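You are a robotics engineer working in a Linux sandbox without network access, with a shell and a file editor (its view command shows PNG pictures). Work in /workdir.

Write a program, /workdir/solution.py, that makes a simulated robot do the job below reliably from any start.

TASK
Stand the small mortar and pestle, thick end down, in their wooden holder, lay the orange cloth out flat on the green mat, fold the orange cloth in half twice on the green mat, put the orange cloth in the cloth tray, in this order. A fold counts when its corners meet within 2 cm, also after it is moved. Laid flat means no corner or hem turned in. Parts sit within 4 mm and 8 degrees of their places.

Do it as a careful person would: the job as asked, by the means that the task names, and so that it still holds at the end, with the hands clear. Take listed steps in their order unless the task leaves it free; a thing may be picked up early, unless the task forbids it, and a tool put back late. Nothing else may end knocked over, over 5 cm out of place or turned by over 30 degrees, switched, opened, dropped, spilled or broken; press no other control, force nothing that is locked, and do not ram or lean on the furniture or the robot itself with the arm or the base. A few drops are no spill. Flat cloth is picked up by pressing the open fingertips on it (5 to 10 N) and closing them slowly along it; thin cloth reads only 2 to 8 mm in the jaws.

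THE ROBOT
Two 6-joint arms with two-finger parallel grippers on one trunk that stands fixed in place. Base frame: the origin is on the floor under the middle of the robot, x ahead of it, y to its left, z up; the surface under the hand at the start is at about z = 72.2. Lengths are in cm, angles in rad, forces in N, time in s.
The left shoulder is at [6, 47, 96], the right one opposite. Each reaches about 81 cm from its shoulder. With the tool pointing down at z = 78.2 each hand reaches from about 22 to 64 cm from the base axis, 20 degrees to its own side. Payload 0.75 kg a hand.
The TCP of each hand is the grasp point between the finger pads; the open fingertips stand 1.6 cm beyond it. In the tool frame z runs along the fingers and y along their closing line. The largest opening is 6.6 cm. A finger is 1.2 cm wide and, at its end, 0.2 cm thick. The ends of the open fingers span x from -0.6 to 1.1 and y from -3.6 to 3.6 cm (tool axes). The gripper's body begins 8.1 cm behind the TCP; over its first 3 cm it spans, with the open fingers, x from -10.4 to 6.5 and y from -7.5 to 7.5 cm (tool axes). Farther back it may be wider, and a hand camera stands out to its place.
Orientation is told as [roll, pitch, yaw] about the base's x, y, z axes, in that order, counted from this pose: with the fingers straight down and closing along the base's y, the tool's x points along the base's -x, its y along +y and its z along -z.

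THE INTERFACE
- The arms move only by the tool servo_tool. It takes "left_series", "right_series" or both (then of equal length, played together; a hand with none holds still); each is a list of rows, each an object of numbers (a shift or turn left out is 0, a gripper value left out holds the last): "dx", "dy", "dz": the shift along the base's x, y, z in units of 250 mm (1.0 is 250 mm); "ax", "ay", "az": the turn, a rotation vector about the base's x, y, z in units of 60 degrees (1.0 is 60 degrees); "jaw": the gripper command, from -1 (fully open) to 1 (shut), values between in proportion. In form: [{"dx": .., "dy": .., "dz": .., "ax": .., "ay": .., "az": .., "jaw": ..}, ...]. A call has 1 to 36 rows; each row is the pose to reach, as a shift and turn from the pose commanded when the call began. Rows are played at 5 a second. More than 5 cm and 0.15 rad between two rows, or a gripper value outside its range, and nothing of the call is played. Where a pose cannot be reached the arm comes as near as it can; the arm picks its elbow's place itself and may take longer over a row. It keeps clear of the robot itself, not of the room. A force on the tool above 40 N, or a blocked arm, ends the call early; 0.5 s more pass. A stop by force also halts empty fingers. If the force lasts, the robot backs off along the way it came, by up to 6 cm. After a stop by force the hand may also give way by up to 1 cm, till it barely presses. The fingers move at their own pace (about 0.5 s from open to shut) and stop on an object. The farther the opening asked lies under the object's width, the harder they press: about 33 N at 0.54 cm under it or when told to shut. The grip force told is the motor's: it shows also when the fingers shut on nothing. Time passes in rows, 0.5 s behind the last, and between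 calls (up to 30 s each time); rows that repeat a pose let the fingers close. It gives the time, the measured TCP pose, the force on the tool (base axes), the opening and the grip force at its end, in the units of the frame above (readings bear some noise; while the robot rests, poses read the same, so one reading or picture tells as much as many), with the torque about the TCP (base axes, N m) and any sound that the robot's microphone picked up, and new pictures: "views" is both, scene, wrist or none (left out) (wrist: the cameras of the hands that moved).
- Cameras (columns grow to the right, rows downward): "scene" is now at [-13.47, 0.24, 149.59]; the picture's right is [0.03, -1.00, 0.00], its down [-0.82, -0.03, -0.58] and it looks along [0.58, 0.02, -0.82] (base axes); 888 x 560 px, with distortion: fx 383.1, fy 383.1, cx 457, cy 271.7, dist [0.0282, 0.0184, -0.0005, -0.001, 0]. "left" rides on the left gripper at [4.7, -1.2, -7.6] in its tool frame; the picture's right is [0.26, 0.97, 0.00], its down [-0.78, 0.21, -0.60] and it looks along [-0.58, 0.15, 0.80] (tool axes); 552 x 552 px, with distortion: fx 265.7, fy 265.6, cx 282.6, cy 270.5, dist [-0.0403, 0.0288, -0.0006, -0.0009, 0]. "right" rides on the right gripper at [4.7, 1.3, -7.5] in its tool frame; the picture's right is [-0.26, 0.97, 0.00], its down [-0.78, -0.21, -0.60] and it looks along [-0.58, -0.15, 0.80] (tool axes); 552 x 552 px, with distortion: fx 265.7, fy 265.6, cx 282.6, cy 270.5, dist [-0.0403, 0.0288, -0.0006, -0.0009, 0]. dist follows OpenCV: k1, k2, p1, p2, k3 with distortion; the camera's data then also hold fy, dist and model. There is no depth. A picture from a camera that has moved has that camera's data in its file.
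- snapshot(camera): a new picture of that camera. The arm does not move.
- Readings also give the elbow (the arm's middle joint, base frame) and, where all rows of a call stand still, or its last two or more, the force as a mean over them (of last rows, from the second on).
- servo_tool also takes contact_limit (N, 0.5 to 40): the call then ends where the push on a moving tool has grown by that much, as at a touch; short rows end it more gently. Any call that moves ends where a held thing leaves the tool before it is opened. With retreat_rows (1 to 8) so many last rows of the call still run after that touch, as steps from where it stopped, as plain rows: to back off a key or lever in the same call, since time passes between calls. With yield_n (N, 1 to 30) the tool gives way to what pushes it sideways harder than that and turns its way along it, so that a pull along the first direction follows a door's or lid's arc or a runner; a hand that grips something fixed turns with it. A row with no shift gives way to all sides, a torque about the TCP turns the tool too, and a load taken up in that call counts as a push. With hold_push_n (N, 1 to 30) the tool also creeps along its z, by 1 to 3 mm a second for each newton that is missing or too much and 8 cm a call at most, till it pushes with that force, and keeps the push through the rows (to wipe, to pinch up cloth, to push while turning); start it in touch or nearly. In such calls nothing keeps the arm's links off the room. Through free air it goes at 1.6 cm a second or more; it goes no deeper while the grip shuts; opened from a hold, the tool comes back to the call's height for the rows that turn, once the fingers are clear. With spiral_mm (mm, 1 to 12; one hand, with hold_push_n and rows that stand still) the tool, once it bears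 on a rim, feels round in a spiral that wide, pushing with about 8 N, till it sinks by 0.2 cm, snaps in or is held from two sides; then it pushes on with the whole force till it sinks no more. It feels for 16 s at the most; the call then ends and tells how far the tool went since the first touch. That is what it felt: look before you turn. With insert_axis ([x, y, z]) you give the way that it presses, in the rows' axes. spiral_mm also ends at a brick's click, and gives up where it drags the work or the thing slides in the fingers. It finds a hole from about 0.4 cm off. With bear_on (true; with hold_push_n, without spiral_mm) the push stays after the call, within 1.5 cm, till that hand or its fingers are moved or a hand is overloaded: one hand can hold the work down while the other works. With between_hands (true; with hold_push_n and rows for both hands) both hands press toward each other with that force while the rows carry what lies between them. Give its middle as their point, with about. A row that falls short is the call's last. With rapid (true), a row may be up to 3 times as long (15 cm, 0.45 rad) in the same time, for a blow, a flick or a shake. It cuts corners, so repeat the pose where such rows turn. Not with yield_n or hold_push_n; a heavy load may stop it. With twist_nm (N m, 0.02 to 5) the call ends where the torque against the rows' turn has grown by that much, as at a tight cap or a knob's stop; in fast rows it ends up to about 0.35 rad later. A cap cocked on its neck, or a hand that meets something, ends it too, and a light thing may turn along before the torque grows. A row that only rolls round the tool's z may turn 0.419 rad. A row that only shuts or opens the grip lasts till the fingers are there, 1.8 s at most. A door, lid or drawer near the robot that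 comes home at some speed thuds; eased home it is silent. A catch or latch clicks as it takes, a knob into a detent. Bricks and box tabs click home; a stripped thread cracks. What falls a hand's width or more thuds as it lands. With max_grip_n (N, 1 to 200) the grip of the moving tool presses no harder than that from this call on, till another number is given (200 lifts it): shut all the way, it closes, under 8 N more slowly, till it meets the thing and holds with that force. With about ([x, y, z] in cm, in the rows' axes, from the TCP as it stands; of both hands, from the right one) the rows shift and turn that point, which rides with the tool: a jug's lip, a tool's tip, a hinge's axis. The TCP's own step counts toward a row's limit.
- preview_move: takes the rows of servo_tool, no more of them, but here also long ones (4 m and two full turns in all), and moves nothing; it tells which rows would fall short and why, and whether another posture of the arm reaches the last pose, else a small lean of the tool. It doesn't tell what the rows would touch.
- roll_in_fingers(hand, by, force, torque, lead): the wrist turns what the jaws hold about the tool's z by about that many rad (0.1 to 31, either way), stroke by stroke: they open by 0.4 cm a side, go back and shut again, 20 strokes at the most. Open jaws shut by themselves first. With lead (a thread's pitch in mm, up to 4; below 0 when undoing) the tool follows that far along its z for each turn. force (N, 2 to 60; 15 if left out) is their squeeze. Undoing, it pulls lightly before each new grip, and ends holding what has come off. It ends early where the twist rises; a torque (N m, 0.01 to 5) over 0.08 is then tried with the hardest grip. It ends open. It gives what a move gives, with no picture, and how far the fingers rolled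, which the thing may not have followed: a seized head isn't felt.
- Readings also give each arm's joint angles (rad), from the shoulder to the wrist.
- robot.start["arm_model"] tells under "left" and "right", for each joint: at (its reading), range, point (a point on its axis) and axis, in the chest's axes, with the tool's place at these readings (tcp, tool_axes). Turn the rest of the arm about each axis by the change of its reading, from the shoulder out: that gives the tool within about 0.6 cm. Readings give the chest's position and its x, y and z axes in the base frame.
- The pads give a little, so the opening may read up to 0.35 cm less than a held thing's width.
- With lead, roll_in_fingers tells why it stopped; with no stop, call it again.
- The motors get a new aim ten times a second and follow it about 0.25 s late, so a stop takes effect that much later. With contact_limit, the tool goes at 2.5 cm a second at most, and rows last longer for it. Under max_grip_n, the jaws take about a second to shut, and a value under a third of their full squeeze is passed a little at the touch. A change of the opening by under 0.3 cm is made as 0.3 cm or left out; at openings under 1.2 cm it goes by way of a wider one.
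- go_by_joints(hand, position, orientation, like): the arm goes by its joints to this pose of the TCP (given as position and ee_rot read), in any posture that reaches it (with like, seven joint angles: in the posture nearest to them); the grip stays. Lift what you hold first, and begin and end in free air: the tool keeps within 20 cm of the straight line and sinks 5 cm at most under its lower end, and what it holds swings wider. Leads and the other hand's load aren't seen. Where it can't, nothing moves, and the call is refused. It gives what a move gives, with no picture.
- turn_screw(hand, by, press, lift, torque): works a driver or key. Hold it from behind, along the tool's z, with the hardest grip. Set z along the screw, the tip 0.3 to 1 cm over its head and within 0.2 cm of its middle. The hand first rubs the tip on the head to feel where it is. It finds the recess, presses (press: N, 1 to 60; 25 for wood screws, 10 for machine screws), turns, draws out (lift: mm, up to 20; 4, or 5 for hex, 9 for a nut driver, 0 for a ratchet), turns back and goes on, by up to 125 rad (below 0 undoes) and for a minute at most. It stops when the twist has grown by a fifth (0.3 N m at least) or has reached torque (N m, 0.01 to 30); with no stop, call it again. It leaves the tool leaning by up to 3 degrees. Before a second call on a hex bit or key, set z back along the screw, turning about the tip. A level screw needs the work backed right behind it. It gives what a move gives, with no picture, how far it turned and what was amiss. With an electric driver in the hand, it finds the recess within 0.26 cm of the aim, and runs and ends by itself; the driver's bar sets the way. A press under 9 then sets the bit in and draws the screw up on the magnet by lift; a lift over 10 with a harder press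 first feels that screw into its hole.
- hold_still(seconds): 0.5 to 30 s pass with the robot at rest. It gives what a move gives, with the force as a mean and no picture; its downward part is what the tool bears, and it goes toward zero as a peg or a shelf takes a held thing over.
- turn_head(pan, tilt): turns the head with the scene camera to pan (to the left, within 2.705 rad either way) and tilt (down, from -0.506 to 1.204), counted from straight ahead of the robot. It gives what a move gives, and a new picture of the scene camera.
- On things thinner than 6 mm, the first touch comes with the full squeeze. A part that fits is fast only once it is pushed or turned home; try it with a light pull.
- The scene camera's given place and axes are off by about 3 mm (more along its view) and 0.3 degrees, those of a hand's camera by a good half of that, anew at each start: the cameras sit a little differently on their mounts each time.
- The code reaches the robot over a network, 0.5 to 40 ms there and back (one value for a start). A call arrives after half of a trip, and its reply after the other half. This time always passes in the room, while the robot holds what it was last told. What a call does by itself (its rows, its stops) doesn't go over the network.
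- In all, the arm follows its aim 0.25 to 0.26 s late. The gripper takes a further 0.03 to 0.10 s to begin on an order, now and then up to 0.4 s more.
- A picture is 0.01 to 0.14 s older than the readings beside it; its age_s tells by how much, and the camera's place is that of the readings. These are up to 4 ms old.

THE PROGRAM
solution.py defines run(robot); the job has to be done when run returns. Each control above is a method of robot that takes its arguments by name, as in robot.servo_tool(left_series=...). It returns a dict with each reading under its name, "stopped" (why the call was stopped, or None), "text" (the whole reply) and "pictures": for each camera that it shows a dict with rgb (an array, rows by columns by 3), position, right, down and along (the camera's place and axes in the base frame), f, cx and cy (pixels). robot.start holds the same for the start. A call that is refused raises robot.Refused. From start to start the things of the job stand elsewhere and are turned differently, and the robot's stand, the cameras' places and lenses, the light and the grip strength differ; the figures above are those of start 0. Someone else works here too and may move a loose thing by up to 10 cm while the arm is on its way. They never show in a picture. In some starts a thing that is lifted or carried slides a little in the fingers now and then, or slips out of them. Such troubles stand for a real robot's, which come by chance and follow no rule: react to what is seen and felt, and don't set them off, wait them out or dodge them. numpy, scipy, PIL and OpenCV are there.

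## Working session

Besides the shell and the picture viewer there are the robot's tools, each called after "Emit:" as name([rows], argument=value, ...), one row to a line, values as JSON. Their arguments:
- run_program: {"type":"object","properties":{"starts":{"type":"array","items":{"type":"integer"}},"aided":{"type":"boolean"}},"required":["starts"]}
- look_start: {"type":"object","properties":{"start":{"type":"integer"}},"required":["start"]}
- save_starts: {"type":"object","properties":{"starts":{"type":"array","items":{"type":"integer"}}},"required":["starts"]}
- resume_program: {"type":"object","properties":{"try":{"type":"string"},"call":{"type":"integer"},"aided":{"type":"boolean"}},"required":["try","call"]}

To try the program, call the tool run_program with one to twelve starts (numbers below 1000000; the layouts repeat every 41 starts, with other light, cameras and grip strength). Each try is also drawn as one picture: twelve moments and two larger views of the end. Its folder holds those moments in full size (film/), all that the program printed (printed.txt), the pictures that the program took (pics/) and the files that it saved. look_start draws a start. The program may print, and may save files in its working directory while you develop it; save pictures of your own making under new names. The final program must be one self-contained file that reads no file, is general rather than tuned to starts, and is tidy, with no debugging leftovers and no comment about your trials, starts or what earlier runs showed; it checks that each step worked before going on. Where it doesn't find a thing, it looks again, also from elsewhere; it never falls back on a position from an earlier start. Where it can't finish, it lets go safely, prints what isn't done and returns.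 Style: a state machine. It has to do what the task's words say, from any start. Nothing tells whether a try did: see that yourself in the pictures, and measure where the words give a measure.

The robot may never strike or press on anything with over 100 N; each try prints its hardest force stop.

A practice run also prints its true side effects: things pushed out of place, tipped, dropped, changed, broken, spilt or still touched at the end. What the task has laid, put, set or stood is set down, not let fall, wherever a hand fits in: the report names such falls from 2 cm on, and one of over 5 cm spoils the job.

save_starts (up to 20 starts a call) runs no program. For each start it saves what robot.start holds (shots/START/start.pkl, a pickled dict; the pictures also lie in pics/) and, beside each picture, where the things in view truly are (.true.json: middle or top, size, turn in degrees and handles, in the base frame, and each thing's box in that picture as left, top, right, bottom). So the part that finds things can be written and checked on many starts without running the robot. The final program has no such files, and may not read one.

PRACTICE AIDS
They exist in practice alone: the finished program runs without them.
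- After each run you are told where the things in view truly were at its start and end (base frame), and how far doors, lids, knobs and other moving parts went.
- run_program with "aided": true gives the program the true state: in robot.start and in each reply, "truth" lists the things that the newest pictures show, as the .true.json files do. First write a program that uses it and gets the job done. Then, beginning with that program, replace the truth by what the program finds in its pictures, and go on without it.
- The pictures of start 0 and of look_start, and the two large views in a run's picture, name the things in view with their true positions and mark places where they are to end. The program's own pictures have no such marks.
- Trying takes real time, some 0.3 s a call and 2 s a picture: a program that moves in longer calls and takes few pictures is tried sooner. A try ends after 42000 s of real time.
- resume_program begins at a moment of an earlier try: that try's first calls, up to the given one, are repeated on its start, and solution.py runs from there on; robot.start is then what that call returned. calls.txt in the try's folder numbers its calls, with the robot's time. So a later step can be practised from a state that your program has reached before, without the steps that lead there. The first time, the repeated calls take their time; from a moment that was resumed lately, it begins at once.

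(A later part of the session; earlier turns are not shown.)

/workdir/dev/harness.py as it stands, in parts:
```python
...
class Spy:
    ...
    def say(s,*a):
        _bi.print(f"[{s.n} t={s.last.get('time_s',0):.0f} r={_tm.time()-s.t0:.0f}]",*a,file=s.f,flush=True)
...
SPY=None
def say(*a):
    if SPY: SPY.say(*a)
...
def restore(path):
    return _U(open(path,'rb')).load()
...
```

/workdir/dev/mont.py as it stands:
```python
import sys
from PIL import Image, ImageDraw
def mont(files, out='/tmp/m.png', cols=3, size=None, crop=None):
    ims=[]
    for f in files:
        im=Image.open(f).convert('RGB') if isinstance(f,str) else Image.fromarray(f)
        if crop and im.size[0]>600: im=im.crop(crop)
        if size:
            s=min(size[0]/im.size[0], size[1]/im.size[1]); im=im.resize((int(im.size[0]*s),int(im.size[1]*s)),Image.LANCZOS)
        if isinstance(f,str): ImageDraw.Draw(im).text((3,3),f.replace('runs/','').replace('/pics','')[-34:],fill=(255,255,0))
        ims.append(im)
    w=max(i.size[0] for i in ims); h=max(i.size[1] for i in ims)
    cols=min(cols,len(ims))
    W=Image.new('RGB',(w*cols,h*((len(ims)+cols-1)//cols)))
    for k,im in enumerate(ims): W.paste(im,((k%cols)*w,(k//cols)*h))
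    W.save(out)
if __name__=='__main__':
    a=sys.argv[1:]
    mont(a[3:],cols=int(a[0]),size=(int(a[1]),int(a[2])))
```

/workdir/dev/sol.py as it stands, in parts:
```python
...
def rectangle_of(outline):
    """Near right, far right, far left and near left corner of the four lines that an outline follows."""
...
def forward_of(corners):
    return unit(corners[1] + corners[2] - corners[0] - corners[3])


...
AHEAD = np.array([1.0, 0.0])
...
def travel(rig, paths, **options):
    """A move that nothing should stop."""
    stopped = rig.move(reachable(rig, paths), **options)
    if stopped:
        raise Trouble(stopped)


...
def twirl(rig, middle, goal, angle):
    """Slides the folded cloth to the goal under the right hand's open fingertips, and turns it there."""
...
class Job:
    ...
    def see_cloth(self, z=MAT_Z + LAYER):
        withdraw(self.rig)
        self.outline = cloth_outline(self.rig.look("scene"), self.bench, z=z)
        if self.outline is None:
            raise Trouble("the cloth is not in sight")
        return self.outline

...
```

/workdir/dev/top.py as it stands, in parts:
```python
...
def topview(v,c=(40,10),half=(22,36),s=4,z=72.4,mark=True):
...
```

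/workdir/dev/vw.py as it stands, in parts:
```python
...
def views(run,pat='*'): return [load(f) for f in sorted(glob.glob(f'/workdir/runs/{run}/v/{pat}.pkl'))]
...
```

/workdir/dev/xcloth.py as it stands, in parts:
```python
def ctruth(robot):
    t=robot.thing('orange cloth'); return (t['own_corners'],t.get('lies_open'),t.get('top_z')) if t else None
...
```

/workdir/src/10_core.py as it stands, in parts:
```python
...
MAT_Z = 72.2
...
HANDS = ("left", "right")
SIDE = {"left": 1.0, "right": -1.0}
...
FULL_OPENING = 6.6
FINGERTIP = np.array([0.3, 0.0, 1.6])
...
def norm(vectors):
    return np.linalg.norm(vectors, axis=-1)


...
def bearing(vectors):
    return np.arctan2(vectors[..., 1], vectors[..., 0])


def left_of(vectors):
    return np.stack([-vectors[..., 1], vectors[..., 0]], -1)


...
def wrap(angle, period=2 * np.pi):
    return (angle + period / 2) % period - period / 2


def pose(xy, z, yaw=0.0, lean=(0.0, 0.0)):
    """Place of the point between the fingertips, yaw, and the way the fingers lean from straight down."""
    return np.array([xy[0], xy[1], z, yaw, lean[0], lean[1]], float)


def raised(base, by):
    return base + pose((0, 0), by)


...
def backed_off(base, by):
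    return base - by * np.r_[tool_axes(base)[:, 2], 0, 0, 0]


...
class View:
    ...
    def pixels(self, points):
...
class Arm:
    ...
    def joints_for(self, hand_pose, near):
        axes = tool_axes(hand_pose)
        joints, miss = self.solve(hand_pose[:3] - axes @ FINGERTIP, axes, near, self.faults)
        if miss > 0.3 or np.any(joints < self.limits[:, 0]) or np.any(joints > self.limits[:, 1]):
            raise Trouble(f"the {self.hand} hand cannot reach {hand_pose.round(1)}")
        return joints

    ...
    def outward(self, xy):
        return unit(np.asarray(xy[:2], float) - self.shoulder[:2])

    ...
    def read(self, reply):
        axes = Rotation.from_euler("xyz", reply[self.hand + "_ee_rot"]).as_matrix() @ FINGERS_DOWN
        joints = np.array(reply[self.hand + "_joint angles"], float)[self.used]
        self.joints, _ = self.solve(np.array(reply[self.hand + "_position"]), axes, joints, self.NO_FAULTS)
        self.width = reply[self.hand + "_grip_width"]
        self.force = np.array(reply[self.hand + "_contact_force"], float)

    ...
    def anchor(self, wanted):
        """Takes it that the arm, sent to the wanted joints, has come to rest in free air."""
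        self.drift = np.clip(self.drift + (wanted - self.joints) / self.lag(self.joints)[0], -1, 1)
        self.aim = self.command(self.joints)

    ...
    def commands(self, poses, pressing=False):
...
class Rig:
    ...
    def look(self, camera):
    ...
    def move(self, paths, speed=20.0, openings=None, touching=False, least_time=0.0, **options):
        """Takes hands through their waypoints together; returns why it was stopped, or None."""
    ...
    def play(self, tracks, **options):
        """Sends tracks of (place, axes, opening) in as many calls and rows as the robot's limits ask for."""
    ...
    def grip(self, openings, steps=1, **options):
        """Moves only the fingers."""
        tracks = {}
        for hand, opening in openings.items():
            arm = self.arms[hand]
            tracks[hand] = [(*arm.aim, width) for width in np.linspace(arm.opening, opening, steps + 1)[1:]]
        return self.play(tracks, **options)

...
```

```bash
cd /workdir && cat src/60_handle.py src/80_job.py
```

```text
# ---------------------------------------------------------------- handling the cloth

LAYER = 0.2
PINCH_FORCE = 5.0
SLIDE_FORCE = 3.0
EMPTY_WIDTH = 0.1
NEAR_HEM_X = 27.2
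AHEAD = np.array([1.0, 0.0])


class Pinch:
    """A hold on a hem by a tip: one fingertip stands on the table while the other draws a bite of cloth up it."""

    GAP = 0.8
    DRAWN_TO = 1.5

    def __init__(self, hand, tip, along, out, layers, bite, inset):
        self.hand, self.tip, self.along, self.out = hand, tip, along, out
        self.layers, self.bite = layers, bite
        self.hem = tip + along * inset
        self.opening = bite + self.GAP
        self.lean, self.facing = 0.0, 1

    @property
    def spot(self):
        """Where the fingers meet."""
        return self.hem + self.out * (self.GAP - self.DRAWN_TO)

    def posed(self, xy, z, tilt, angle=0.0):
        """The hand's pose with the hem turned by an angle and the fingers tilted toward the way out."""
        along, out = turned(self.along, angle), turned(self.out, angle)
        usual = -0.8 * SIDE[self.hand]
        return pose(xy, z, usual + wrap(bearing(self.facing * along) - usual), self.lean * along + tilt * out)

    def closing(self, opening):
        """The pose in which one fingertip is on the table and the other on the pressed cloth."""
        tilt = (0.05 + 0.1 * self.layers) / max(opening, self.DRAWN_TO)
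        middle = self.spot + self.out * min(opening / 2, self.DRAWN_TO - opening / 2)
        return self.posed(middle, MAT_Z + LAYER + 0.4 * self.lean, -tilt)

    def fits(self, rig, bench):
        """Leans the hand along the hem till it reaches and has room; tells whether that worked."""
        for self.lean in np.arange(self.lean, 0.8, 0.04):
            poses = [raised(self.closing(opening), -0.3) for opening in (self.opening, 0.0)]
            if all(bench.has_room(each, self.opening) and rig.arms[self.hand].can_take(each) for each in poses):
                return True
        return False


def inset_at(angle, bite, inset=1.4):
    """How far from a tip of this angle the inner fingertip is still on the cloth."""
    return inset + bite / np.tan(np.clip(angle, 0.7, np.pi / 2))


def side_pinches(rig, bench, ends, layers, bite, insets):
    """Pinches at both ends of a side that runs counter-clockwise round the cloth, or None if they don't fit."""
    way = unit(ends[1] - ends[0])
    hands = HANDS if way[1] < 0 else HANDS[::-1]
    pair = [Pinch(hand, tip, along, -left_of(way), layers, bite, inset)
            for hand, tip, along, inset in zip(hands, ends, (way, -way), insets)]
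    for facing, lean in ((1, 0.05), (1, 0.2), (-1, 0.05), (-1, 0.2), (-1, 0.26), (-1, 0.32), (-1, 0.38)):
        for pinch in pair:
            pinch.facing, pinch.lean = facing, lean
        if abs(way[1]) > 0.6 and all(pinch.fits(rig, bench) for pinch in pair) \
                and hands_apart([pinch.closing(0.0) for pinch in pair]):
            return pair
    return None


def reachable(rig, paths):
    return {hand: [rig.arms[hand].within_reach(each) for each in np.atleast_2d(path)] for hand, path in paths.items()}


def travel(rig, paths, **options):
    """A move that nothing should stop."""
    stopped = rig.move(reachable(rig, paths), **options)
    if stopped:
        raise Trouble(stopped)


def withdraw(rig, hands=HANDS):
    """Takes open hands up and out of the scene camera's view."""
    paths = {}
    for hand in hands:
        now = rig.arms[hand].goal
        if norm(now - parked(hand)) > 0.5:
            paths[hand] = [backed_off(now, np.clip(82 - now[2], 0, 9)), parked(hand)]
    if paths:
        travel(rig, paths)


def aim_at_tips(rig, bench, pinches):
    """Looks at the tips from close by and moves the pinches to where the tips really are."""
    hovers = {pinch.hand: backed_off(pinch.closing(pinch.opening), 7) for pinch in pinches}
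    travel(rig, {hand: [raised(hover, 5), hover] for hand, hover in hovers.items()},
           openings=dict.fromkeys(hovers, FULL_OPENING))
    for pinch in pinches:
        view = rig.look(pinch.hand)
        tip = tip_near(view, bench, pinch.tip)
        hem = pinch.hem + tip - pinch.tip
        edge = cloth_outline(view, bench, hem) - hem
        edge = edge[(np.abs(edge @ pinch.along) < 0.7) & (np.abs(edge @ pinch.out) < 1.5)] @ pinch.out
        pinch.tip, pinch.hem = tip, hem + pinch.out * (edge.max() if len(edge) else 0)


def take_hems(rig, pinches):
    """Presses the open fingertips down and closes them, with the inner fingertip standing still."""
    opening = pinches[0].opening
    starts = {pinch.hand: pinch.closing(opening) for pinch in pinches}
    travel(rig, {hand: raised(start, 3.5) for hand, start in starts.items()}, openings=dict.fromkeys(starts, opening))
    rig.move({hand: raised(start, 0.1) for hand, start in starts.items()}, speed=6, touching=True)
    openings = np.r_[[opening] * 3, np.linspace(opening, 0, int(opening / 0.4) + 1), 0, 0]
    tracks = {}
    for pinch in pinches:
        aims = rig.arms[pinch.hand].commands([pinch.closing(each) for each in np.r_[openings[1:], 0]], pressing=True)
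        tracks[pinch.hand] = [(*aim, each) for aim, each in zip(aims, openings)]
    if rig.play(tracks, hold_push_n=PINCH_FORCE):
        rig.grip(dict.fromkeys(starts, 0.0))
    for pinch in pinches:
        rig.arms[pinch.hand].goal = pinch.closing(0.0)


def carry(rig, paths, speed=14.0):
    """Moves hands that hold the cloth, and makes sure that they still do."""
    paths = reachable(rig, paths)
    for _ in range(3):
        stopped = rig.move(paths, speed=speed)
        if any(rig.arms[hand].width < EMPTY_WIDTH for hand in paths):
            raise Trouble("the cloth is not in the fingers")
        if not stopped:
            return
        hand = next(iter(paths))
        nearest = np.argmin(norm(np.array(paths[hand])[:, :3] - rig.arms[hand].goal[:3]))
        paths = {hand: path[nearest:] for hand, path in paths.items()}
    raise Trouble(stopped)


def left_behind(view, pinch, hand_pose):
    """Whether cloth still lies where a lifted hem has been."""
    steps = np.mgrid[1.5:4:0.2, -2:2:0.2].reshape(2, -1).T
    places = hand_pose[:2] + steps @ [pinch.out, pinch.along]
    seen = sample(warmth(view), view.pixels(np.column_stack([places, [MAT_Z] * len(places)])))
    return np.sum(seen > 0.3) > 0.4 * np.sum(seen > -0.99) + 10


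def drop_hems(rig, hands, way, bite):
    """Opens the fingers just above the table and strokes the upright hems over, so that they fall flat."""
    starts = {hand: rig.arms[hand].goal for hand in hands}
    rig.move(reachable(rig, {hand: shifted(start, 0.5 * way) for hand, start in starts.items()}),
             openings=dict.fromkeys(hands, 1.6))
    rig.move(reachable(rig, {hand: shifted(start, (bite + 1.6) * way, 0.1 * way) for hand, start in starts.items()}),
             speed=6)


def slip_out(rig, hands, way, length):
    """Lifts the upper of the tilted fingers off the cloth and draws the lower one out from under it."""
    opening, opened = 4.0, {}
    for hand in hands:
        across = tool_axes(rig.arms[hand].goal)[:, 1]
        opened[hand] = rig.arms[hand].goal - np.r_[across, 0, 0, 0] * np.sign(across[:2] @ way) * opening / 2
    rig.move(reachable(rig, opened), openings=dict.fromkeys(hands, opening), least_time=0.8)
    rig.move(reachable(rig, {hand: shifted(each, length * way) for hand, each in opened.items()}), speed=5)


def laying_curve(run, drop):
    """Ways gone and heights left along which a hanging cloth comes down stretched."""
    shares = np.linspace(0, 1, 9)
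    return zip(run * shares, drop * (1 - shares ** 1.25) ** 0.8)


def slide(rig, bench, outline, middle, goal, angle):
    """Slides the cloth under two fingertips so that its middle comes to the goal, turned by an angle."""
    low, high = outline.min(0), outline.max(0)
    spots = np.mgrid[low[0]:high[0]:0.7, low[1]:high[1]:0.7].reshape(2, -1).T
    spots = spots[depth_inside(outline, spots) > 2.6] - middle
    furthest = bench.mat[0] + MAT_HALF[0] + 1 - norm(outline - middle).max()
    detour = min(0.0, furthest - (middle[0] + goal[0]) / 2) * min(1.0, abs(angle)) * AHEAD
    shares = np.linspace(0, 1, 7)
    middles = middle + np.outer(shares, goal - middle) + np.outer(np.sin(np.pi * shares), detour)

    def path_of(hand, lean):
        arm = rig.arms[hand]
        for spot in spots[np.argsort(-SIDE[hand] * spots @ heading(np.pi / 2 - angle / 2) + 0.1 * norm(spots))]:
            places = np.array([at + turned(spot, share * angle) for at, share in zip(middles, shares)])
            if norm(places - arm.shoulder[:2]).max() < 67 and places[:, 0].min() > DECK_X + 5:
                path = [arm.within_reach(pose(xy, MAT_Z + 2 * LAYER, yaw, lean * arm.outward(xy)))
                        for xy, yaw in zip(places, (shares - 0.5) * angle - 0.8 * SIDE[hand])]
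                if all(bench.has_room(each, 0.0) for each in path):
                    return path
        return None

    for lean in (0.3, 0.55, 0.8):
        paths = {hand: path_of(hand, lean) for hand in HANDS}
        if all(paths.values()) and all(map(hands_apart, zip(*paths.values()))):
            break
    else:
        raise Trouble("the hands cannot slide the cloth from where it lies")
    shut = dict.fromkeys(HANDS, 0.0)
    travel(rig, {hand: [backed_off(path[0], 10), raised(path[0], 2)] for hand, path in paths.items()}, openings=shut)
    rig.move({hand: path[0] for hand, path in paths.items()}, speed=6, touching=True)
    rig.grip(shut, steps=2, hold_push_n=SLIDE_FORCE)
    rig.move(paths, speed=8, touching=True, hold_push_n=SLIDE_FORCE)
    withdraw(rig)


def twirl(rig, middle, goal, angle):
    """Slides the folded cloth to the goal under the right hand's open fingertips, and turns it there."""
    arm = rig.arms["right"]
    yaw, z = bearing(arm.outward(middle)), MAT_Z + 3 * LAYER
    path = reachable(rig, {"right": [pose(middle, z, yaw), pose(goal, z, yaw + 0.2 * angle), pose(goal, z, yaw + angle)]})
    start, spread = path["right"][0], {"right": FULL_OPENING}
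    travel(rig, {"right": [backed_off(start, 10), raised(start, 3)]}, openings=spread)
    rig.move({"right": start}, speed=6, touching=True)
    rig.grip(spread, steps=2, hold_push_n=SLIDE_FORCE)
    rig.move(path, speed=8, touching=True, hold_push_n=SLIDE_FORCE)


# ---------------------------------------------------------------- the job

class Job:
    """The state machine: each state is a method that returns the next state."""

    def __init__(self, robot):
        self.rig = Rig(robot)
        self.bench = None
        self.outline = None
        self.last_held = []

    def see_cloth(self, z=MAT_Z + LAYER):
        withdraw(self.rig)
        self.outline = cloth_outline(self.rig.look("scene"), self.bench, z=z)
        if self.outline is None:
            raise Trouble("the cloth is not in sight")
        return self.outline

    def lane(self):
        """The y on which the cloth is laid and folded: on the mat, and near the robot's middle."""
        return np.clip(0.0, self.bench.mat[1] - 4, self.bench.mat[1] + 4)

    def judge_cloth(self):
        outline = self.see_cloth()
        if area_of(outline) > 0.9 * CLOTH_SIDE ** 2:
            corners = rectangle_of(outline)
            if side_lengths(corners).min() > CLOTH_SIDE - 1 and depth_inside(outline, corners).min() > -1.2:
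                return self.fold_once
        return self.spread if self.last_held and area_of(outline) > 0.36 * CLOTH_SIDE ** 2 else self.draw_out

    def draw_out(self):
        """Hangs the cloth from one tip and draws it out across the mat."""
        rig, bench, outline = self.rig, self.bench, self.outline
        angles = inner_angles(outline)
        behind = np.mean(self.last_held, 0) if self.last_held else outline.mean(0)
        choices = []
        for i in tips_of(outline):
            for way in (1, -1):
                along = unit(outline[(i + 16 * way) % len(outline)] - outline[i])
                pinch = Pinch("left", outline[i], along, -way * left_of(along), 2, 2.0, inset_at(angles[i], 2.0))
                if pinch.fits(rig, bench):
                    choices.append((4 * angles[i] - norm(outline[i] - behind) + 3 * pinch.lean + along[1], pinch))
        if not choices:
            raise Trouble("no tip of the cloth is within reach")
        pinch = min(choices, key=lambda choice: choice[0])[1]
        aim_at_tips(rig, bench, [pinch])
        take_hems(rig, [pinch])
        start = np.array([41.0, max(bench.mat[1] - 17, -14.0)])
        above = (pinch.spot + start) / 2
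        carry(rig, {"left": [raised(pinch.closing(0.0), 4), pose(0.6 * pinch.spot + 0.4 * above, 95, -0.6)]})
        carry(rig, {"left": [pose(above, 113, -0.3), pose(start, 113, 0.0)]}, speed=18)
        carry(rig, {"left": [pose(start + (0, gone), MAT_Z + 1.2 + left, 0.0) for gone, left in laying_curve(46, 38)]})
        self.last_held = [rig.arms["left"].goal[:2]]
        drop_hems(rig, ["left"], left_of(AHEAD), pinch.bite)
        return self.judge_cloth

    def spread(self):
        """Hangs the cloth from both ends of the side that looks most like a hem, and lays it on the mat."""
        rig, bench = self.rig, self.bench

        def doubt(side):
            ends, angles, bulge = side
            extra = norm(ends[1] - ends[0]) - CLOTH_SIDE
            same = len(self.last_held) == 2 and all(norm(ends - held).min() < 6 for held in self.last_held)
            return max(-0.1 * extra, 0.15 * extra) + 0.8 * np.abs(angles - 1.6).sum() + 0.4 * bulge + 2 * same

        side = min(straight_sides(self.outline), key=doubt, default=None)
        if side is None or doubt(side) > 3.5:
            return self.draw_out
        ends, angles, _ = side
        out = -left_of(unit(ends[1] - ends[0]))
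        pinches = side_pinches(rig, bench, ends, 1.5, 1.8, inset_at(angles, 1.8))
        if pinches is None:
            middle = self.outline.mean(0)
            facing, hem_x = (np.pi, NEAR_HEM_X + 1.5) if out[0] < 0.35 else (0.0, 52.0)
            angle = wrap(facing - bearing(out))
            slide(rig, bench, self.outline, middle, (hem_x, self.lane() + 3) - turned(ends.mean(0) - middle, angle), angle)
            self.last_held = self.last_held[:1]
            return self.judge_cloth
        aim_at_tips(rig, bench, pinches)
        take_hems(rig, pinches)
        angle = wrap(-bearing(out), np.pi)
        middle = (pinches[0].spot + pinches[1].spot) / 2

        def through(stations):
            return {pinch.hand: [pinch.posed(xy + turned(pinch.spot - middle, share * angle), z,
                                             lean * np.sign(out[0]), share * angle) for xy, z, lean, share in stations]
                    for pinch in pinches}

        centre = np.array([34.0, self.lane()])
        start = np.array([max(21.0, bench.mat[0] - MAT_HALF[0] + 1), self.lane()])
        run = NEAR_HEM_X + CLOTH_SIDE - pinches[0].bite - start[0] + np.clip(bench.mat[0] - 38, 0, 1)
        carry(rig, through([(middle - out, MAT_Z + 4, 0, 0), ((middle + centre) / 2, 92, 0, 0.5)]))
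        carry(rig, through([(centre, 106, 0, 1), (start, 104, 0, 1)]))
        carry(rig, through([(start + (gone, 0), MAT_Z + 1.1 + left, 0.3 * gone / run, 1)
                            for gone, left in laying_curve(run, 28)]))
        self.last_held = [rig.arms[hand].goal[:2] for hand in HANDS]
        drop_hems(rig, HANDS, AHEAD, pinches[0].bite)
        return self.judge_cloth

    def line_up(self):
        """Slides the flat or once folded cloth till its long sides run ahead from the near hem's place."""
        for _ in range(4):
            corners = rectangle_of(self.outline)
            lengths, angle = side_lengths(corners), -bearing(forward_of(corners))
            if lengths[0] < 0.8 * lengths[1]:
                angle -= np.copysign(np.pi / 2, angle)
            goal = np.array([NEAR_HEM_X + 0.7 + lengths.max() / 2, self.lane()])
            off = corners.mean(0) - goal
            if abs(angle) < 0.08 and corners[:, 0].min() > NEAR_HEM_X and off[0] < 1.2 and abs(off[1]) < 2:
                return corners
            slide(self.rig, self.bench, self.outline, corners.mean(0), goal, angle)
            self.see_cloth()
        raise Trouble("the cloth does not slide into place")

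    def fold(self, layers, bite, inset):
        """Takes the near hem over to the far one."""
        rig, bench = self.rig, self.bench
        corners = self.line_up()
        ahead = forward_of(corners)
        pinches = side_pinches(rig, bench, corners[[3, 0]], layers, bite, [inset] * 2)
        if pinches is None:
            raise Trouble("the near hem is out of reach")
        aim_at_tips(rig, bench, pinches)
        take_hems(rig, pinches)
        run, top = CLOTH_SIDE - 2 * bite, MAT_Z + layers * LAYER
        origins = [pinch.spot - 9.5 * ahead for pinch in pinches]

        def through(stations):
            return {pinch.hand: [pinch.posed(origin + ahead * gone, top + height, tilt) for gone, height, tilt in stations]
                    for pinch, origin in zip(pinches, origins)}

        carry(rig, through([(9.5, 2.0, -0.05), (8.5, 5.0, 0.0), (4.0, 9.0, 0.0), (5.0, 9.8, 0.0)]), speed=8)
        if layers > 1 and left_behind(rig.look("left"), pinches[0], rig.arms["left"].goal):
            raise Trouble("a layer of the cloth stayed behind")
        carry(rig, through([(2.5 + 0.33 * run, 11.5, 0.0), (2.5 + 0.48 * run, 12.3, 0.0), (2.5 + 0.7 * run, 10.2, 0.0)]), speed=12)
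        targets = np.array([tip_near(rig.look(pinch.hand), bench, corner - (6.2 + bite) * ahead)
                            for pinch, corner in zip(pinches, corners[[2, 1]])])
        aside = (targets - [pinch.tip for pinch in pinches]) @ left_of(ahead)
        aside = aside[0] if layers > 1 else aside.mean()
        origins = [pinch.hem + left_of(ahead) * aside + ahead * ((target + pinch.tip - 2 * pinch.hem) @ ahead - bite)
                   for pinch, target in zip(pinches, targets)]
        carry(rig, through([(-2.2, 4.2, 0.35), (-0.3, 0.7, 0.5)]), speed=10)
        rig.settle(HANDS, 0.25)
        for pinch in pinches:
            rig.look(pinch.hand)
        slip_out(rig, HANDS, ahead, bite + 0.8)
        for pinch in pinches:
            rig.look(pinch.hand)

    def fold_once(self):
        self.fold(1, 1.8, 1.4)
        self.see_cloth()
        return self.fold_again

    def fold_again(self):
        self.fold(2, 2.6, 2.2)
        self.see_cloth()
        return self.put_in_tray

    def put_in_tray(self):
        """Turns the packet's fold toward the tray and draws the packet over the rim by it."""
        rig, bench = self.rig, self.bench
        tray, _, half, rim = bench.boxes["tray"]
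        corners = rectangle_of(self.outline)
        twirl(rig, corners.mean(0), np.array([min(tray[0], 41.0), min(-1.0, tray[1] + half[1] + 14)]),
              np.pi / 2 - bearing(forward_of(corners)))
        corners = rectangle_of(self.see_cloth())
        along = forward_of(corners)
        out = -left_of(along)
        pinch = Pinch("right", corners[0], along, out, 4, 2.6, side_lengths(corners)[0] / 2)
        if not pinch.fits(rig, bench):
            raise Trouble("the folded cloth is out of reach")
        aim_at_tips(rig, bench, [pinch])
        take_hems(rig, [pinch])
        angle = -bearing(along)
        carry(rig, {"right": [pinch.posed(pinch.spot, MAT_Z + 3, -0.5),
                              pinch.posed(tray + (0, half[1] + 5), rim + 3.5, -0.7, angle)]}, speed=8)
        rig.look("right")
        carry(rig, {"right": [pinch.posed(tray + (0, -3), rim + 2.5, -0.7, angle)]}, speed=8)
        rig.look("right")
        carry(rig, {"right": [pinch.posed(tray + (0, -6), rim + 1, -0.65, angle),
                              pinch.posed(tray + (0, -6), rim - 1, -0.55, angle)]}, speed=6)
        rig.look("right")
        rig.move({"right": pinch.posed(tray + (0, -6.3), rim - 0.8, -0.55, angle)}, openings={"right": 2.2})
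        travel(rig, {"right": pinch.posed(tray + (0, -10), rim + 2.5, -0.6, angle)}, speed=6)
        self.see_cloth()
        return None
```

```bash
cd /workdir && cat dev/harness.py dev/xcal.py dev/xcloth.py dev/xjob.py dev/e13.py dev/build.sh dev/vw.py dev/top.py dev/tips.py dev/lg
```

```text
# ---- development harness
import pickle as _pk, time as _tm, os as _os, glob as _gl, builtins as _bi, traceback as _tb
np.set_printoptions(precision=2, suppress=True, linewidth=200)
class Spy:
    def __init__(s, robot):
        s._r=robot; s.start=robot.start; s.Refused=robot.Refused; s.n=0; s.last=robot.start; s.truth=robot.start.get('truth')
        s.f=open('log.txt','w'); s.t0=_tm.time(); _os.makedirs('v',exist_ok=True); s.rig=None
    def say(s,*a):
        _bi.print(f"[{s.n} t={s.last.get('time_s',0):.0f} r={_tm.time()-s.t0:.0f}]",*a,file=s.f,flush=True)
    def __getattr__(s,name):
        def call(**kw):
            s.n+=1
            rep=getattr(s._r,name)(**kw); s.last={**s.last,'truth':None,**rep}
            if rep.get('truth'): s.truth=rep['truth']
            if rep.get('stopped'): s.say('STOPPED',rep['stopped'])
            for l in rep['text'].split('\n'):
                if not l.startswith(('taken','stopped in','stops so','time_s','left_','right_','chest','head','left joints','right joints')) and l.strip(): s.say('TEXT',l[:200])
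            with open('trace.txt','a') as f:
                _bi.print(s.n,name,rep.get('time_s'),*[f"| {h[0]} {rep.get(h+'_position')} F{rep.get(h+'_contact_force')} w{rep.get(h+'_grip_width')}" for h in HANDS if h+'_series' in kw],kw.get('camera',''),file=f)
            return rep
        return call
    def thing(s,name):
        return next((t for t in (s.truth or []) if name in t['name']),None)
SPY=None
def say(*a):
    if SPY: SPY.say(*a)
_look=Rig.look
def _spy_look(self,camera):
    v=_look(self,camera)
    d=dict(v.__dict__); d['rgb']=cv2.imencode('.png',v.rgb[...,::-1],[cv2.IMWRITE_PNG_COMPRESSION,1])[1]
    d['truth']=SPY.last.get('truth'); d['hands']={h:(a.measured(),a.width) for h,a in self.arms.items()}
    _pk.dump(d,open(f'v/{SPY.n:03d}_{camera}.pkl','wb'))
    return v
Rig.look=_spy_look
class _P(_pk.Pickler):
    def persistent_id(s,o):
        if isinstance(o,Spy): return 'SPY'
        if isinstance(o,type) and globals().get(o.__name__) is o and o.__module__==Rig.__module__: return o.__name__
class _U(_pk.Unpickler):
    def persistent_load(s,k): return globals()[k]
def _key(rep): return '%s_%s_%s'%(*[ '%.0f'%sum(x*w for x,w in zip(rep[h+'_position'],(1,1,1))) for h in HANDS], '%.3f'%rep['head pan, tilt'][0])
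def checkpoint(obj,tag):
    _os.makedirs('ck',exist_ok=True)
    _P(open(f'ck/{SPY.n:03d}.pkl','wb')).dump(obj); say('checkpoint',tag)
def restore(path):
    return _U(open(path,'rb')).load()
def run(robot):
    global SPY
    SPY=Spy(robot)
    try: main(SPY)
    except Exception:
        say(_tb.format_exc()); _bi.print(_tb.format_exc()[-600:])
    say('end')
def park_pose(hand): return parked(hand)
def calibrate(robot):
    rig=Rig(robot)
    robot.turn_head(pan=0.05, tilt=0.85)
    rig.move({h:park_pose(h) for h in HANDS})
    mat=find_mat(rig.look('scene')); say('mat',mat)
    cal=Calibration(rig,mat)
    near=[(30,24,99,-0.7,0.0),(44,26,88,-1.9,0.0),(28,24,87,-0.6,0.25)]
    over=[(28,2,100,0.1,0.0),(40,6,98,-1.7,0.0),(30,0,88,-0.2,0.3)]
    for first in HANDS:
        for a,b in zip(over,near):
            goals={}
            for h,(x,y,z,yaw,lean) in ((first,a),(OTHER[first],b)):
                xy=(x,mat[1]/2+(y+(6 if h!=first else 0))*SIDE[h]); goals[h]=rig.arms[h].within_reach(pose(xy,z,yaw*SIDE[h],lean*rig.arms[h].outward(xy)))
            rig.move(goals); rig.wait(0.5)
            say([(h,cal.add(h,rig.look(h)),(rig.arms[h].measured()-goals[h]).round(2)) for h in HANDS])
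    t=_tm.process_time(); say('fit',cal.fit(),cal.mat,_tm.process_time()-t)
    for h in HANDS: say(h,np.degrees(rig.arms[h].faults[:6]),rig.arms[h].faults[6:])
    rig.move({h:park_pose(h) for h in HANDS})
    return rig,cal
def ctruth(robot):
    t=robot.thing('orange cloth'); return (t['own_corners'],t.get('lies_open'),t.get('top_z')) if t else None
def make_bench(mat):
    b=Bench(mat)
    b.boxes['tray']=(mat[:2]+(3.5,-32.5),0,(10.3,10.5),74.5)
    b.boxes['holder']=(mat[:2]+(-13.5,-31.5),0,(4,8.5),80)
    return b
START=int(_os.getcwd().split('start')[-1].split('_')[0])
RUN=int(_os.path.basename(_os.getcwd())[:3])
import functools as _ft
def _short(x):
    if isinstance(x,np.ndarray): return x.round(2).ravel().tolist() if x.size<13 else f'<{len(x)}>'
    if isinstance(x,(list,tuple)): return [_short(y) for y in x]
    if isinstance(x,dict): return {k:_short(y) for k,y in x.items()}
    if isinstance(x,(float,np.floating)): return round(float(x),2)
    if isinstance(x,Pinch): return ('P',x.hand[0],_short(x.spot),_short(x.out),_short(x.lean))
    if isinstance(x,(Rig,Bench,View,Job)): return ''
    return getattr(x,'__name__',x)
def _watch(name,after=None):
    f=globals()[name]
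    def g(*a,**k):
        r=f(*a,**k); say(' ',name,*[_short(x) for x in a if not isinstance(x,dict)],'->',_short(r),after(a) if after else ''); return r
    globals()[name]=g
_ws=lambda a:[x.width for x in a[0].arms.values()]
_watch('tip_near'); _watch('slip_out',lambda a:(_short([x.measured() for x in a[0].arms.values()]),ctruth(SPY)[0])); _watch('left_behind'); _watch('twirl'); _watch('slide'); _watch('take_hems',lambda a:(_ws(a),ctruth(SPY)[0],[_short((x.measured()-x.goal)[:3]) for x in a[0].arms.values()])); _watch('carry',lambda a:(_ws(a),ctruth(SPY)[0]))
_see=Job.see_cloth
def _see2(self,*a,**k):
    o=_see(self,*a,**k); m=''
    try: c=rectangle_of(o); m=_short([side_lengths(c),depth_inside(o,c)])
    except Exception: pass
    say('LOOK',round(area_of(o)),m,ctruth(SPY)); return o
Job.see_cloth=_see2
def drive(job,state,limit=99,until=()):
    for k in range(limit):
        if state is None: return
        checkpoint((job,state.__name__),state.__name__)
        if state.__name__ in until: return
        try: state=state()
        except Trouble as e:
            say('TROUBLE',e); job.rig.look('scene')
            job.rig.grip(dict.fromkeys(HANDS,4)); state=job.judge_cloth
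def main(robot):
    job,_=restore('/workdir/runs/019_start16/ck/009.pkl')
    job.see_cloth(); drive(job,job.fold_again,1)
#!/bin/bash
# build.sh [experiment files...]: development solution.py
cd /workdir; cat src/*.py dev/harness.py "$@" > solution.py; cat src/*.py > dev/sol.py; python3 -m py_compile solution.py; date
import sys,pickle,glob,os
sys.path.insert(0,'/workdir/dev')
from sol import *
import sol
from mont import mont
np.set_printoptions(precision=2, suppress=True, linewidth=200)
def load(f):
    d=pickle.load(open(f,'rb')); v=View.__new__(View); v.__dict__.update(d)
    v.rgb=np.ascontiguousarray(cv2.imdecode(d['rgb'],1)[...,::-1]); v.name=f.split('runs/')[-1].replace('/v/',' ').replace('.pkl','').replace('start','s'); return v
def views(run,pat='*'): return [load(f) for f in sorted(glob.glob(f'/workdir/runs/{run}/v/{pat}.pkl'))]
def thing(v,name): return next((t for t in (v.truth or []) if name in t['name']),None)
def pt(u): return tuple(int(round(float(a))) for a in np.clip(u,-5000,5000))
def shown(v,im=None,mark=True):
    im=v.rgb.copy() if im is None else im
    t=thing(v,'orange cloth')
    if t and mark:
        for i,u in enumerate(v.pixels(t['own_corners'])): cv2.circle(im,pt(u),2 if v.tool is None else 4,[(255,0,0),(0,0,255),(255,255,255),(255,0,255)][i],1)
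    if v.tool is None:
        c=v.pixels([40,0,84]); r=v.focal[0]*0.42
        im=cv2.getRectSubPix(im,(int(2*r),int(2*r)),tuple(map(float,c))); im=cv2.resize(im,(552,552),interpolation=cv2.INTER_CUBIC)
    cv2.putText(im,v.name,(4,540),0,0.7,(255,255,0),2); return im
class _U(pickle.Unpickler):
    def persistent_load(s,k): return None if k=='SPY' else getattr(sol,k)
def ck(run,n): return _U(open(glob.glob(f'/workdir/runs/{run}/ck/{n:03d}.pkl')[0],'rb')).load()
if __name__=='__main__':
    cols,size=int(sys.argv[1]),int(sys.argv[2])
    vs=[v for a in sys.argv[3:] for v in views(*a.split(':'))]
    mont([shown(v) for v in vs],cols=cols,size=(size,size))
# top.py scale run.. : top-down scene views at every LOOK
from vw import *
import re
def topview(v,c=(40,10),half=(22,36),s=4,z=72.4,mark=True):
    xs=c[0]+half[0]-np.arange(int(2*half[0]*s))/s; ys=c[1]+half[1]-np.arange(int(2*half[1]*s))/s
    G=np.stack(np.meshgrid(xs,ys,[z],indexing='ij'),-1)[:,:,0]
    im=np.ascontiguousarray(sample(v.rgb,v.pixels(G),cv2.INTER_CUBIC))
    f=lambda p:pt(((ys[0]-p[1])*s,(xs[0]-p[0])*s))
    t=thing(v,'orange cloth')
    if t and mark:
        for i,p in enumerate(t['own_corners']): cv2.circle(im,f(p),3,[(255,0,0),(0,0,255),(0,0,0),(255,0,255)][i],-1 if s<7 else 1)
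    return im,f
def centre(v):
    b=Bench(np.array([39.,0,0])); m=find_mat(v)
    if m is not None: b.mat=m
    b.boxes['holder']=(b.mat[:2]+(-13.5,-31.5),0,(4,8.5),80)
    o=cloth_outline(v,b); return (40,0) if o is None else (41,(o[:,1].min()+o[:,1].max())/2)
if __name__=='__main__':
    s=float(sys.argv[1]); cols=int(sys.argv[2]); ims=[]
    for d in [d for a in sys.argv[3:] for d in sorted(glob.glob('/workdir/runs/'+a),key=lambda d:int(d.split('start')[-1]))]:
        ns=[int(m) for m in re.findall(r'\[(\d+) t=[^\]]*\] '+os.environ.get('TAG','LOOK'),open(d+'/log.txt').read())]
        for k,n in list(enumerate(ns))[int(os.environ.get('FROM',1)):]:
            fs=[f for f in sorted(glob.glob(d+'/v/*_scene.pkl')) if int(f.split('/')[-1].split('_')[0])<=n]
            v=load(fs[-1]); im,f=topview(v,centre(v),(21,23),s); cv2.putText(im,f"{d.split('start')[-1]}.{k}",(2,12),0,0.45,(255,255,0),1); ims.append(im)
    mont(ims,cols=cols)
# tips.py cols size half run:pat.. : crops round the fingertips, upright
from vw import *
cols,size,half=map(int,sys.argv[1:4]); ims=[]
for v in [v for a in sys.argv[4:] for v in views(*a.split(':'))]:
    if v.tool is None: ims.append(shown(v)); continue
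    im=v.rgb.copy(); t=thing(v,'orange cloth')
    if t:
        for i,u in enumerate(v.pixels(t['own_corners'])): cv2.circle(im,pt(u),3,[(255,0,0),(0,0,255),(255,255,255),(255,0,255)][i],1)
    c=v.pixels(v.tool[0]+v.tool[1]@FINGERTIP)
    im=np.ascontiguousarray(cv2.getRectSubPix(im,(2*half,int(1.6*half)),tuple(map(float,c)))[::-1,::-1]); cv2.putText(im,v.name,(2,12),0,0.4,(255,255,0),1); ims.append(im)
mont(ims,cols=cols,size=(size,int(size*0.8)))
#!/bin/bash
# lg RUN [pattern]
for d in /workdir/runs/$1; do echo "== $(basename $d)"; grep -E "${2:-.}" $d/log.txt | sed -E 's/np.float64//g; s/array//g; s/ +/ /g; s/[()]//g' | cut -c1-${3:-220}; done
```

Emit:
resume_program(try="019_start16", call=91, aided=true)

```text
start 16: the program ran to its end; ended at 194 s after 24 calls; force stops 0; side effects: none; picture: runs/034_start16/film.png
truly, at the start (base frame, cm): small cream mortar middle [24.8, 31.3, 73.7], turned -21.0 degrees; small cream pestle middle [26.2, 41.0, 75.5], turned 66.0 degrees; orange cloth middle [40.8, 33.9, 74.3], its own corners [[47.3, 31.9, 72.1], [40.1, 25.5, 72.1], [39.6, 29.5, 78.6], [41.8, 47.0, 72.2]], 22% lying open; green mat top [36.5, -2.0, 72.2], turned -90.0 degrees; cloth tray top [40.0, -34.5, 72.4], turned -90.0 degrees
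truly, at the end (base frame, cm): small cream mortar middle [24.8, 31.3, 73.7], turned -21.0 degrees; small cream pestle middle [26.2, 41.0, 75.5], turned 66.0 degrees; orange cloth middle [41.6, 2.0, 72.6], its own corners [[45.7, 9.7, 72.8], [47.8, 10.5, 72.6], [48.8, 10.2, 72.5], [48.6, 10.2, 72.3]], 27% lying open; green mat top [36.5, -2.0, 72.2], turned -90.0 degrees; cloth tray top [40.0, -34.5, 72.4], turned -90.0 degrees; wooden mortar holder middle [23.0, -33.5, 73.7], turned -90.0 degrees; cloth tray middle [40.0, -34.5, 73.2], turned -90.0 degrees
```

```bash
cd /workdir && dev/lg '034*' . 290; ls runs/034*/v
```

```text
== 034_start16
[1 t=161 r=1] LOOK 484 [[31.52, 15.67, 31.17, 15.43], [-1.05, -0.45, -0.15, -0.57]] [[26.6, 8.0, 72.5], [27.6, 9.0, 72.5], [57.8, 9.6, 72.3], [57.6, 9.6, 72.1]], 0.5, 73.8
[1 t=161 r=1] checkpoint fold_again
[3 t=166 r=5] tip_near [27.53, 7.65] -> [27.29, 8.39] 
[4 t=166 r=5] tip_near [28.37, -7.76] -> [28.03, -6.96] 
[7 t=177 r=38] take_hems ['P', 'l', [28.1, 6.23], [-1.0, -0.05], 0.32, 'P', 'r', [28.44, -4.73], [-1.0, -0.05], 0.32] -> None [0.75, 0.31], [[26.8, 6.9, 72.2], [26.2, 7.9, 72.9], [57.0, 9.5, 72.4], [56.9, 9.4, 72.3]], [[-0.16, -1.15, 0.09], [0.03, 1.09, 0.07]]
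[8 t=179 r=47] carry -> None [0.23, 0.23], [[22.7, 7.6, 81.7], [22.6, 8.7, 82.7], [48.9, 9.9, 72.5], [48.8, 9.8, 72.3]]
[9 t=179 r=48] left_behind 'P', 'l', [28.1, 6.23], [-1.0, -0.05], 0.32 [23.6, 6.11, 82.4, 1.63, 0.02, -0.32] -> False 
[10 t=182 r=55] carry -> None [0.23, 0.23], [[37.8, 8.2, 82.5], [37.9, 9.3, 83.6], [48.9, 9.9, 72.5], [48.8, 9.8, 72.3]]
[11 t=182 r=56] tip_near [49.88, 8.36] -> [50.18, 9.35] 
[12 t=182 r=57] tip_near [51.09, -7.26] -> [51.17, -6.62] 
[13 t=184 r=66] carry -> None [0.26, 0.26], [[46.5, 9.0, 72.8], [47.2, 10.1, 73.6], [48.9, 9.9, 72.5], [48.8, 9.8, 72.3]]
[20 t=190 r=86] slip_out ['left', 'right'] [1.0, 0.03] 3.4 -> None [[48.78, 7.0, 74.33, 1.62, -0.33, -0.49], [49.78, -3.77, 73.98, -1.52, -0.23, 0.59]], [[45.7, 9.7, 72.8], [47.8, 10.5, 72.6], [48.8, 10.2, 72.5], [48.6, 10.2, 72.3]]
[24 t=194 r=91] LOOK 243 [[15.4, 15.64, 15.75, 15.55], [-0.14, -0.27, -0.44, -0.36]] [[45.7, 9.7, 72.8], [47.8, 10.5, 72.6], [48.8, 10.2, 72.5], [48.6, 10.2, 72.3]], 0.27, 74.0
[24 t=194 r=91] end
001_scene.pkl
003_left.pkl
004_right.pkl
009_left.pkl
011_left.pkl
012_right.pkl
017_left.pkl
018_right.pkl
021_left.pkl
022_right.pkl
024_scene.pkl
```

```bash
cd /workdir && python3 dev/tips.py 4 400 170 '034*:003*' '034*:009*' '034*:011*' '034*:017*' '034*:018*' '034*:021*' '034*:022*' '034*:024*'
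```

```text
(no output)
```

View /tmp/m.png

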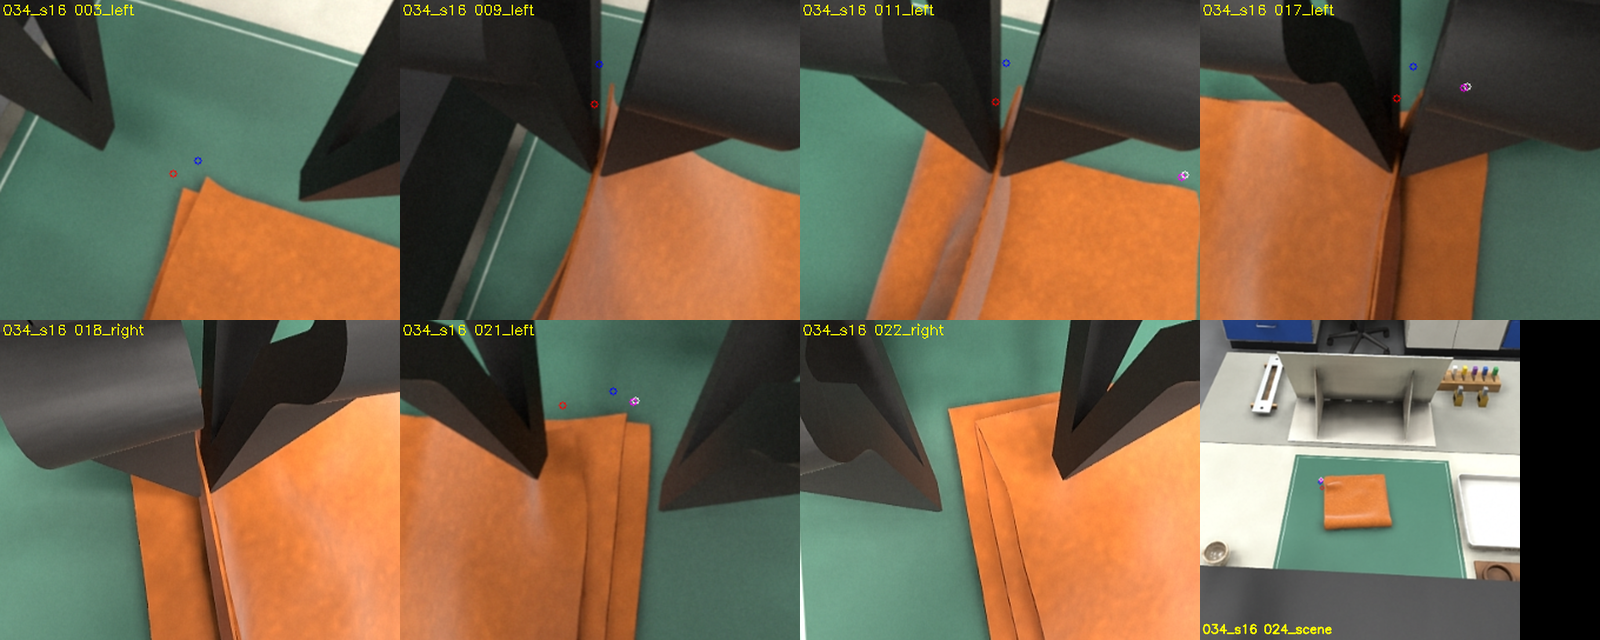

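```bash
cd /workdir/dev && cat > /tmp/z.py <<'E'
from vw import *
import top
ims=[]
for p in ('021_left','017_left','022_right'):
    v=views('034*',p)[0]
    c=v.pixels(v.tool[0]+v.tool[1]@FINGERTIP)
    im=cv2.getRectSubPix(v.rgb,(400,400),(float(c[0]),float(c[1]-110)))[::-1,::-1]
    g=im.astype(np.float32); g=np.clip(g+2.0*(g-cv2.GaussianBlur(g,(0,0),12)),0,255).astype(np.uint8)
    ims.append(cv2.resize(g,(600,600),interpolation=cv2.INTER_CUBIC))
v=views('034*','024_scene')[0]
im,f=top.topview(v,(42,2),(12,12),25); ims.append(im)
mont(ims,cols=2)
E
cp /tmp/z.py z.py; python3 z.py; ls ../runs/034*/film
```

```text
00_160s.png
01_160s.png
02_161s.png
03_161s.png
04_177s.png
05_177s.png
06_186s.png
07_186s.png
08_194s.png
09_194s.png
10_194s.png
11_194s.png
```

View /tmp/m.png

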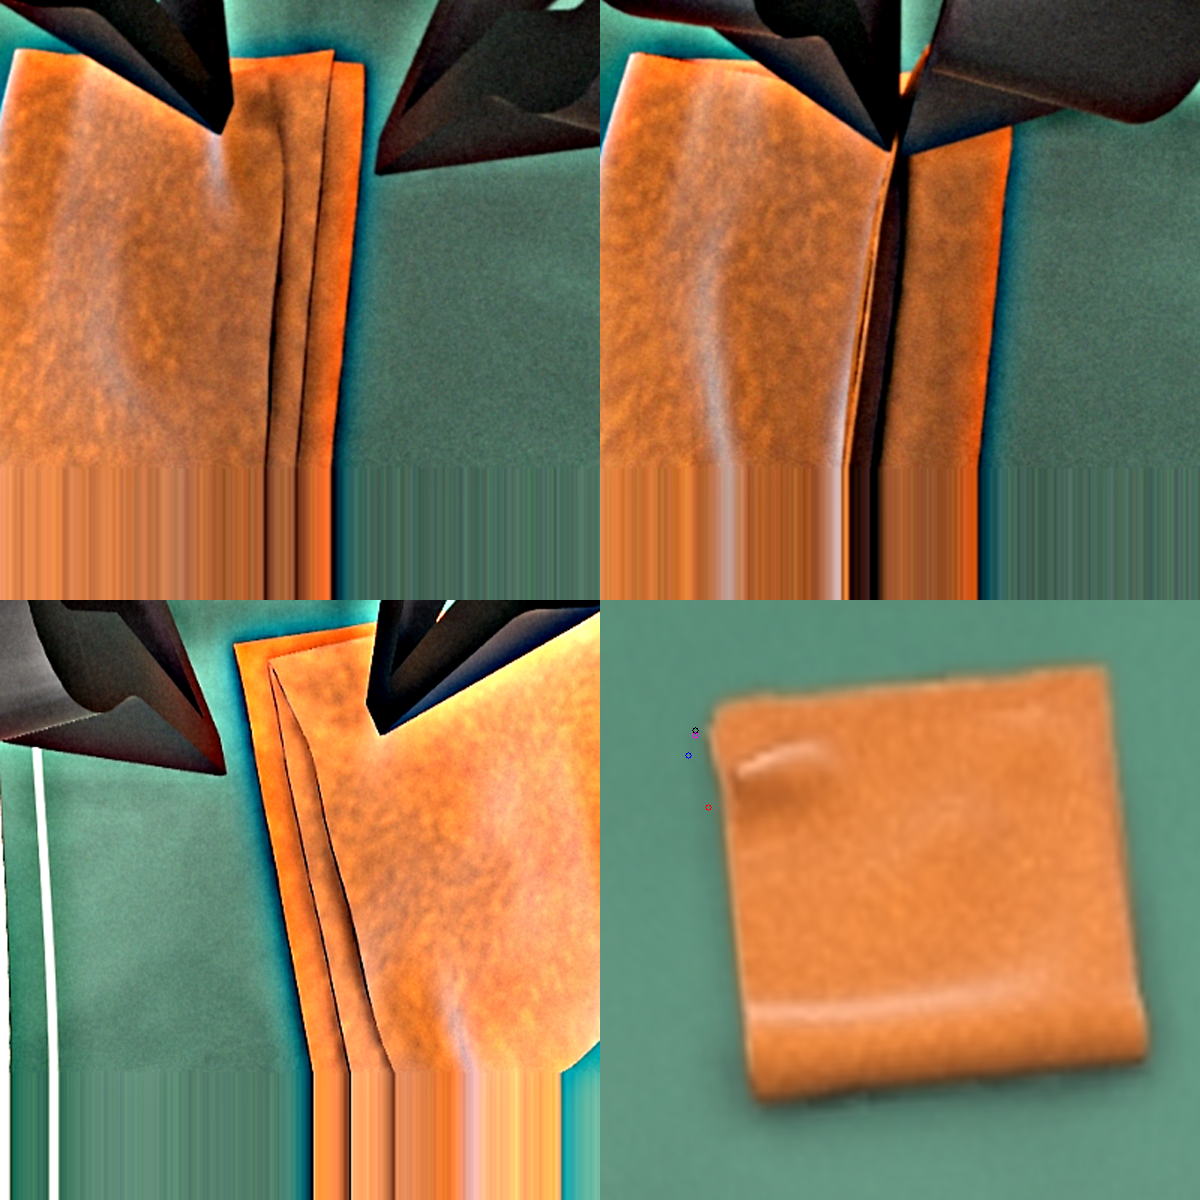

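```bash
cd /workdir
cat > dev/xrub.py <<'E'
def parked_job(robot,path='/workdir/runs/019_start16/ck/009.pkl'):
    job,_=restore(path)
    for a in job.rig.arms.values():
        a.read(robot.start); a.opening=min(a.width,FULL_OPENING); a.anchor(a.joints_for(a.goal,a.joints))
    return job
def rel(tag,way=None):
    c=np.array(ctruth(SPY)[0]); d=c[:,:2]-c[3,:2]
    if way is not None: d=d@np.array([way,left_of(way)]).T
    say('REL',tag,d[:3].round(1).tolist(),'max',round(norm(c[:,None]-c).max(),1),'at',c[3],ctruth(SPY)[1:],[SPY.last[h+'_grip_width'] for h in HANDS])
def rub_pose(rig,hand,planted,way,opening,z,tilt=0.0,lean=0.05,facing=1):
    along=left_of(way); usual=-0.8*SIDE[hand]
    yaw=usual+wrap(bearing(along)-usual,np.pi)
    if along@rig.arms[hand].outward(planted)<0: along=-along
    return pose(planted+way*opening/2,z,yaw,lean*along+tilt*way)
def rub(rig,hand,planted,way,a,b,z,force=5.0,drop=0.0,lean=0.05,approach=True,step=0.4):
    f=lambda o:rub_pose(rig,hand,planted,way,o,z,drop/max(o,1.5),lean)
    if approach:
        travel(rig,{hand:[raised(f(a),8),raised(f(a),3)]},openings={hand:a})
        rig.move({hand:raised(f(a),0.1)},speed=6,touching=True)
    os_=np.r_[[a]*3,np.linspace(a,b,int(abs(a-b)/step)+1),b,b]
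    aims=rig.arms[hand].commands([f(o) for o in np.r_[os_[1:],b]],pressing=True)
    if rig.play({hand:[(*aim,o) for aim,o in zip(aims,os_)]},hold_push_n=force): rig.grip({hand:b})
    rig.arms[hand].goal=f(b)
    return f(b)
E
cat > dev/e17.py <<'E'
def main(robot):
    job=parked_job(robot); rig,bench=job.rig,job.bench
    c=rectangle_of(job.see_cloth()); ahead=forward_of(c); rel('start',ahead)
    p=rub(rig,'left',c[2]-7.5*ahead-2.0*left_of(ahead),ahead,1.3,6.6,MAT_Z+0.5,force=3.0)
    rig.look('left'); travel(rig,{'left':backed_off(p,7)}); rig.look('left'); rel('ironed',ahead)
    corners=rectangle_of(job.see_cloth())
    tray,_,half,rim=bench.boxes['tray']
    twirl(rig, corners.mean(0), np.array([min(tray[0], 41.0), min(-1.0, tray[1] + half[1] + 14)]), np.pi / 2 +0.15- bearing(forward_of(corners)))
    job.see_cloth(); rel('twirled',left_of(AHEAD))
E
dev/build.sh dev/xcal.py dev/xcloth.py dev/xjob.py dev/xrub.py dev/e17.py
```

```text
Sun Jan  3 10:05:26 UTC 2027
```

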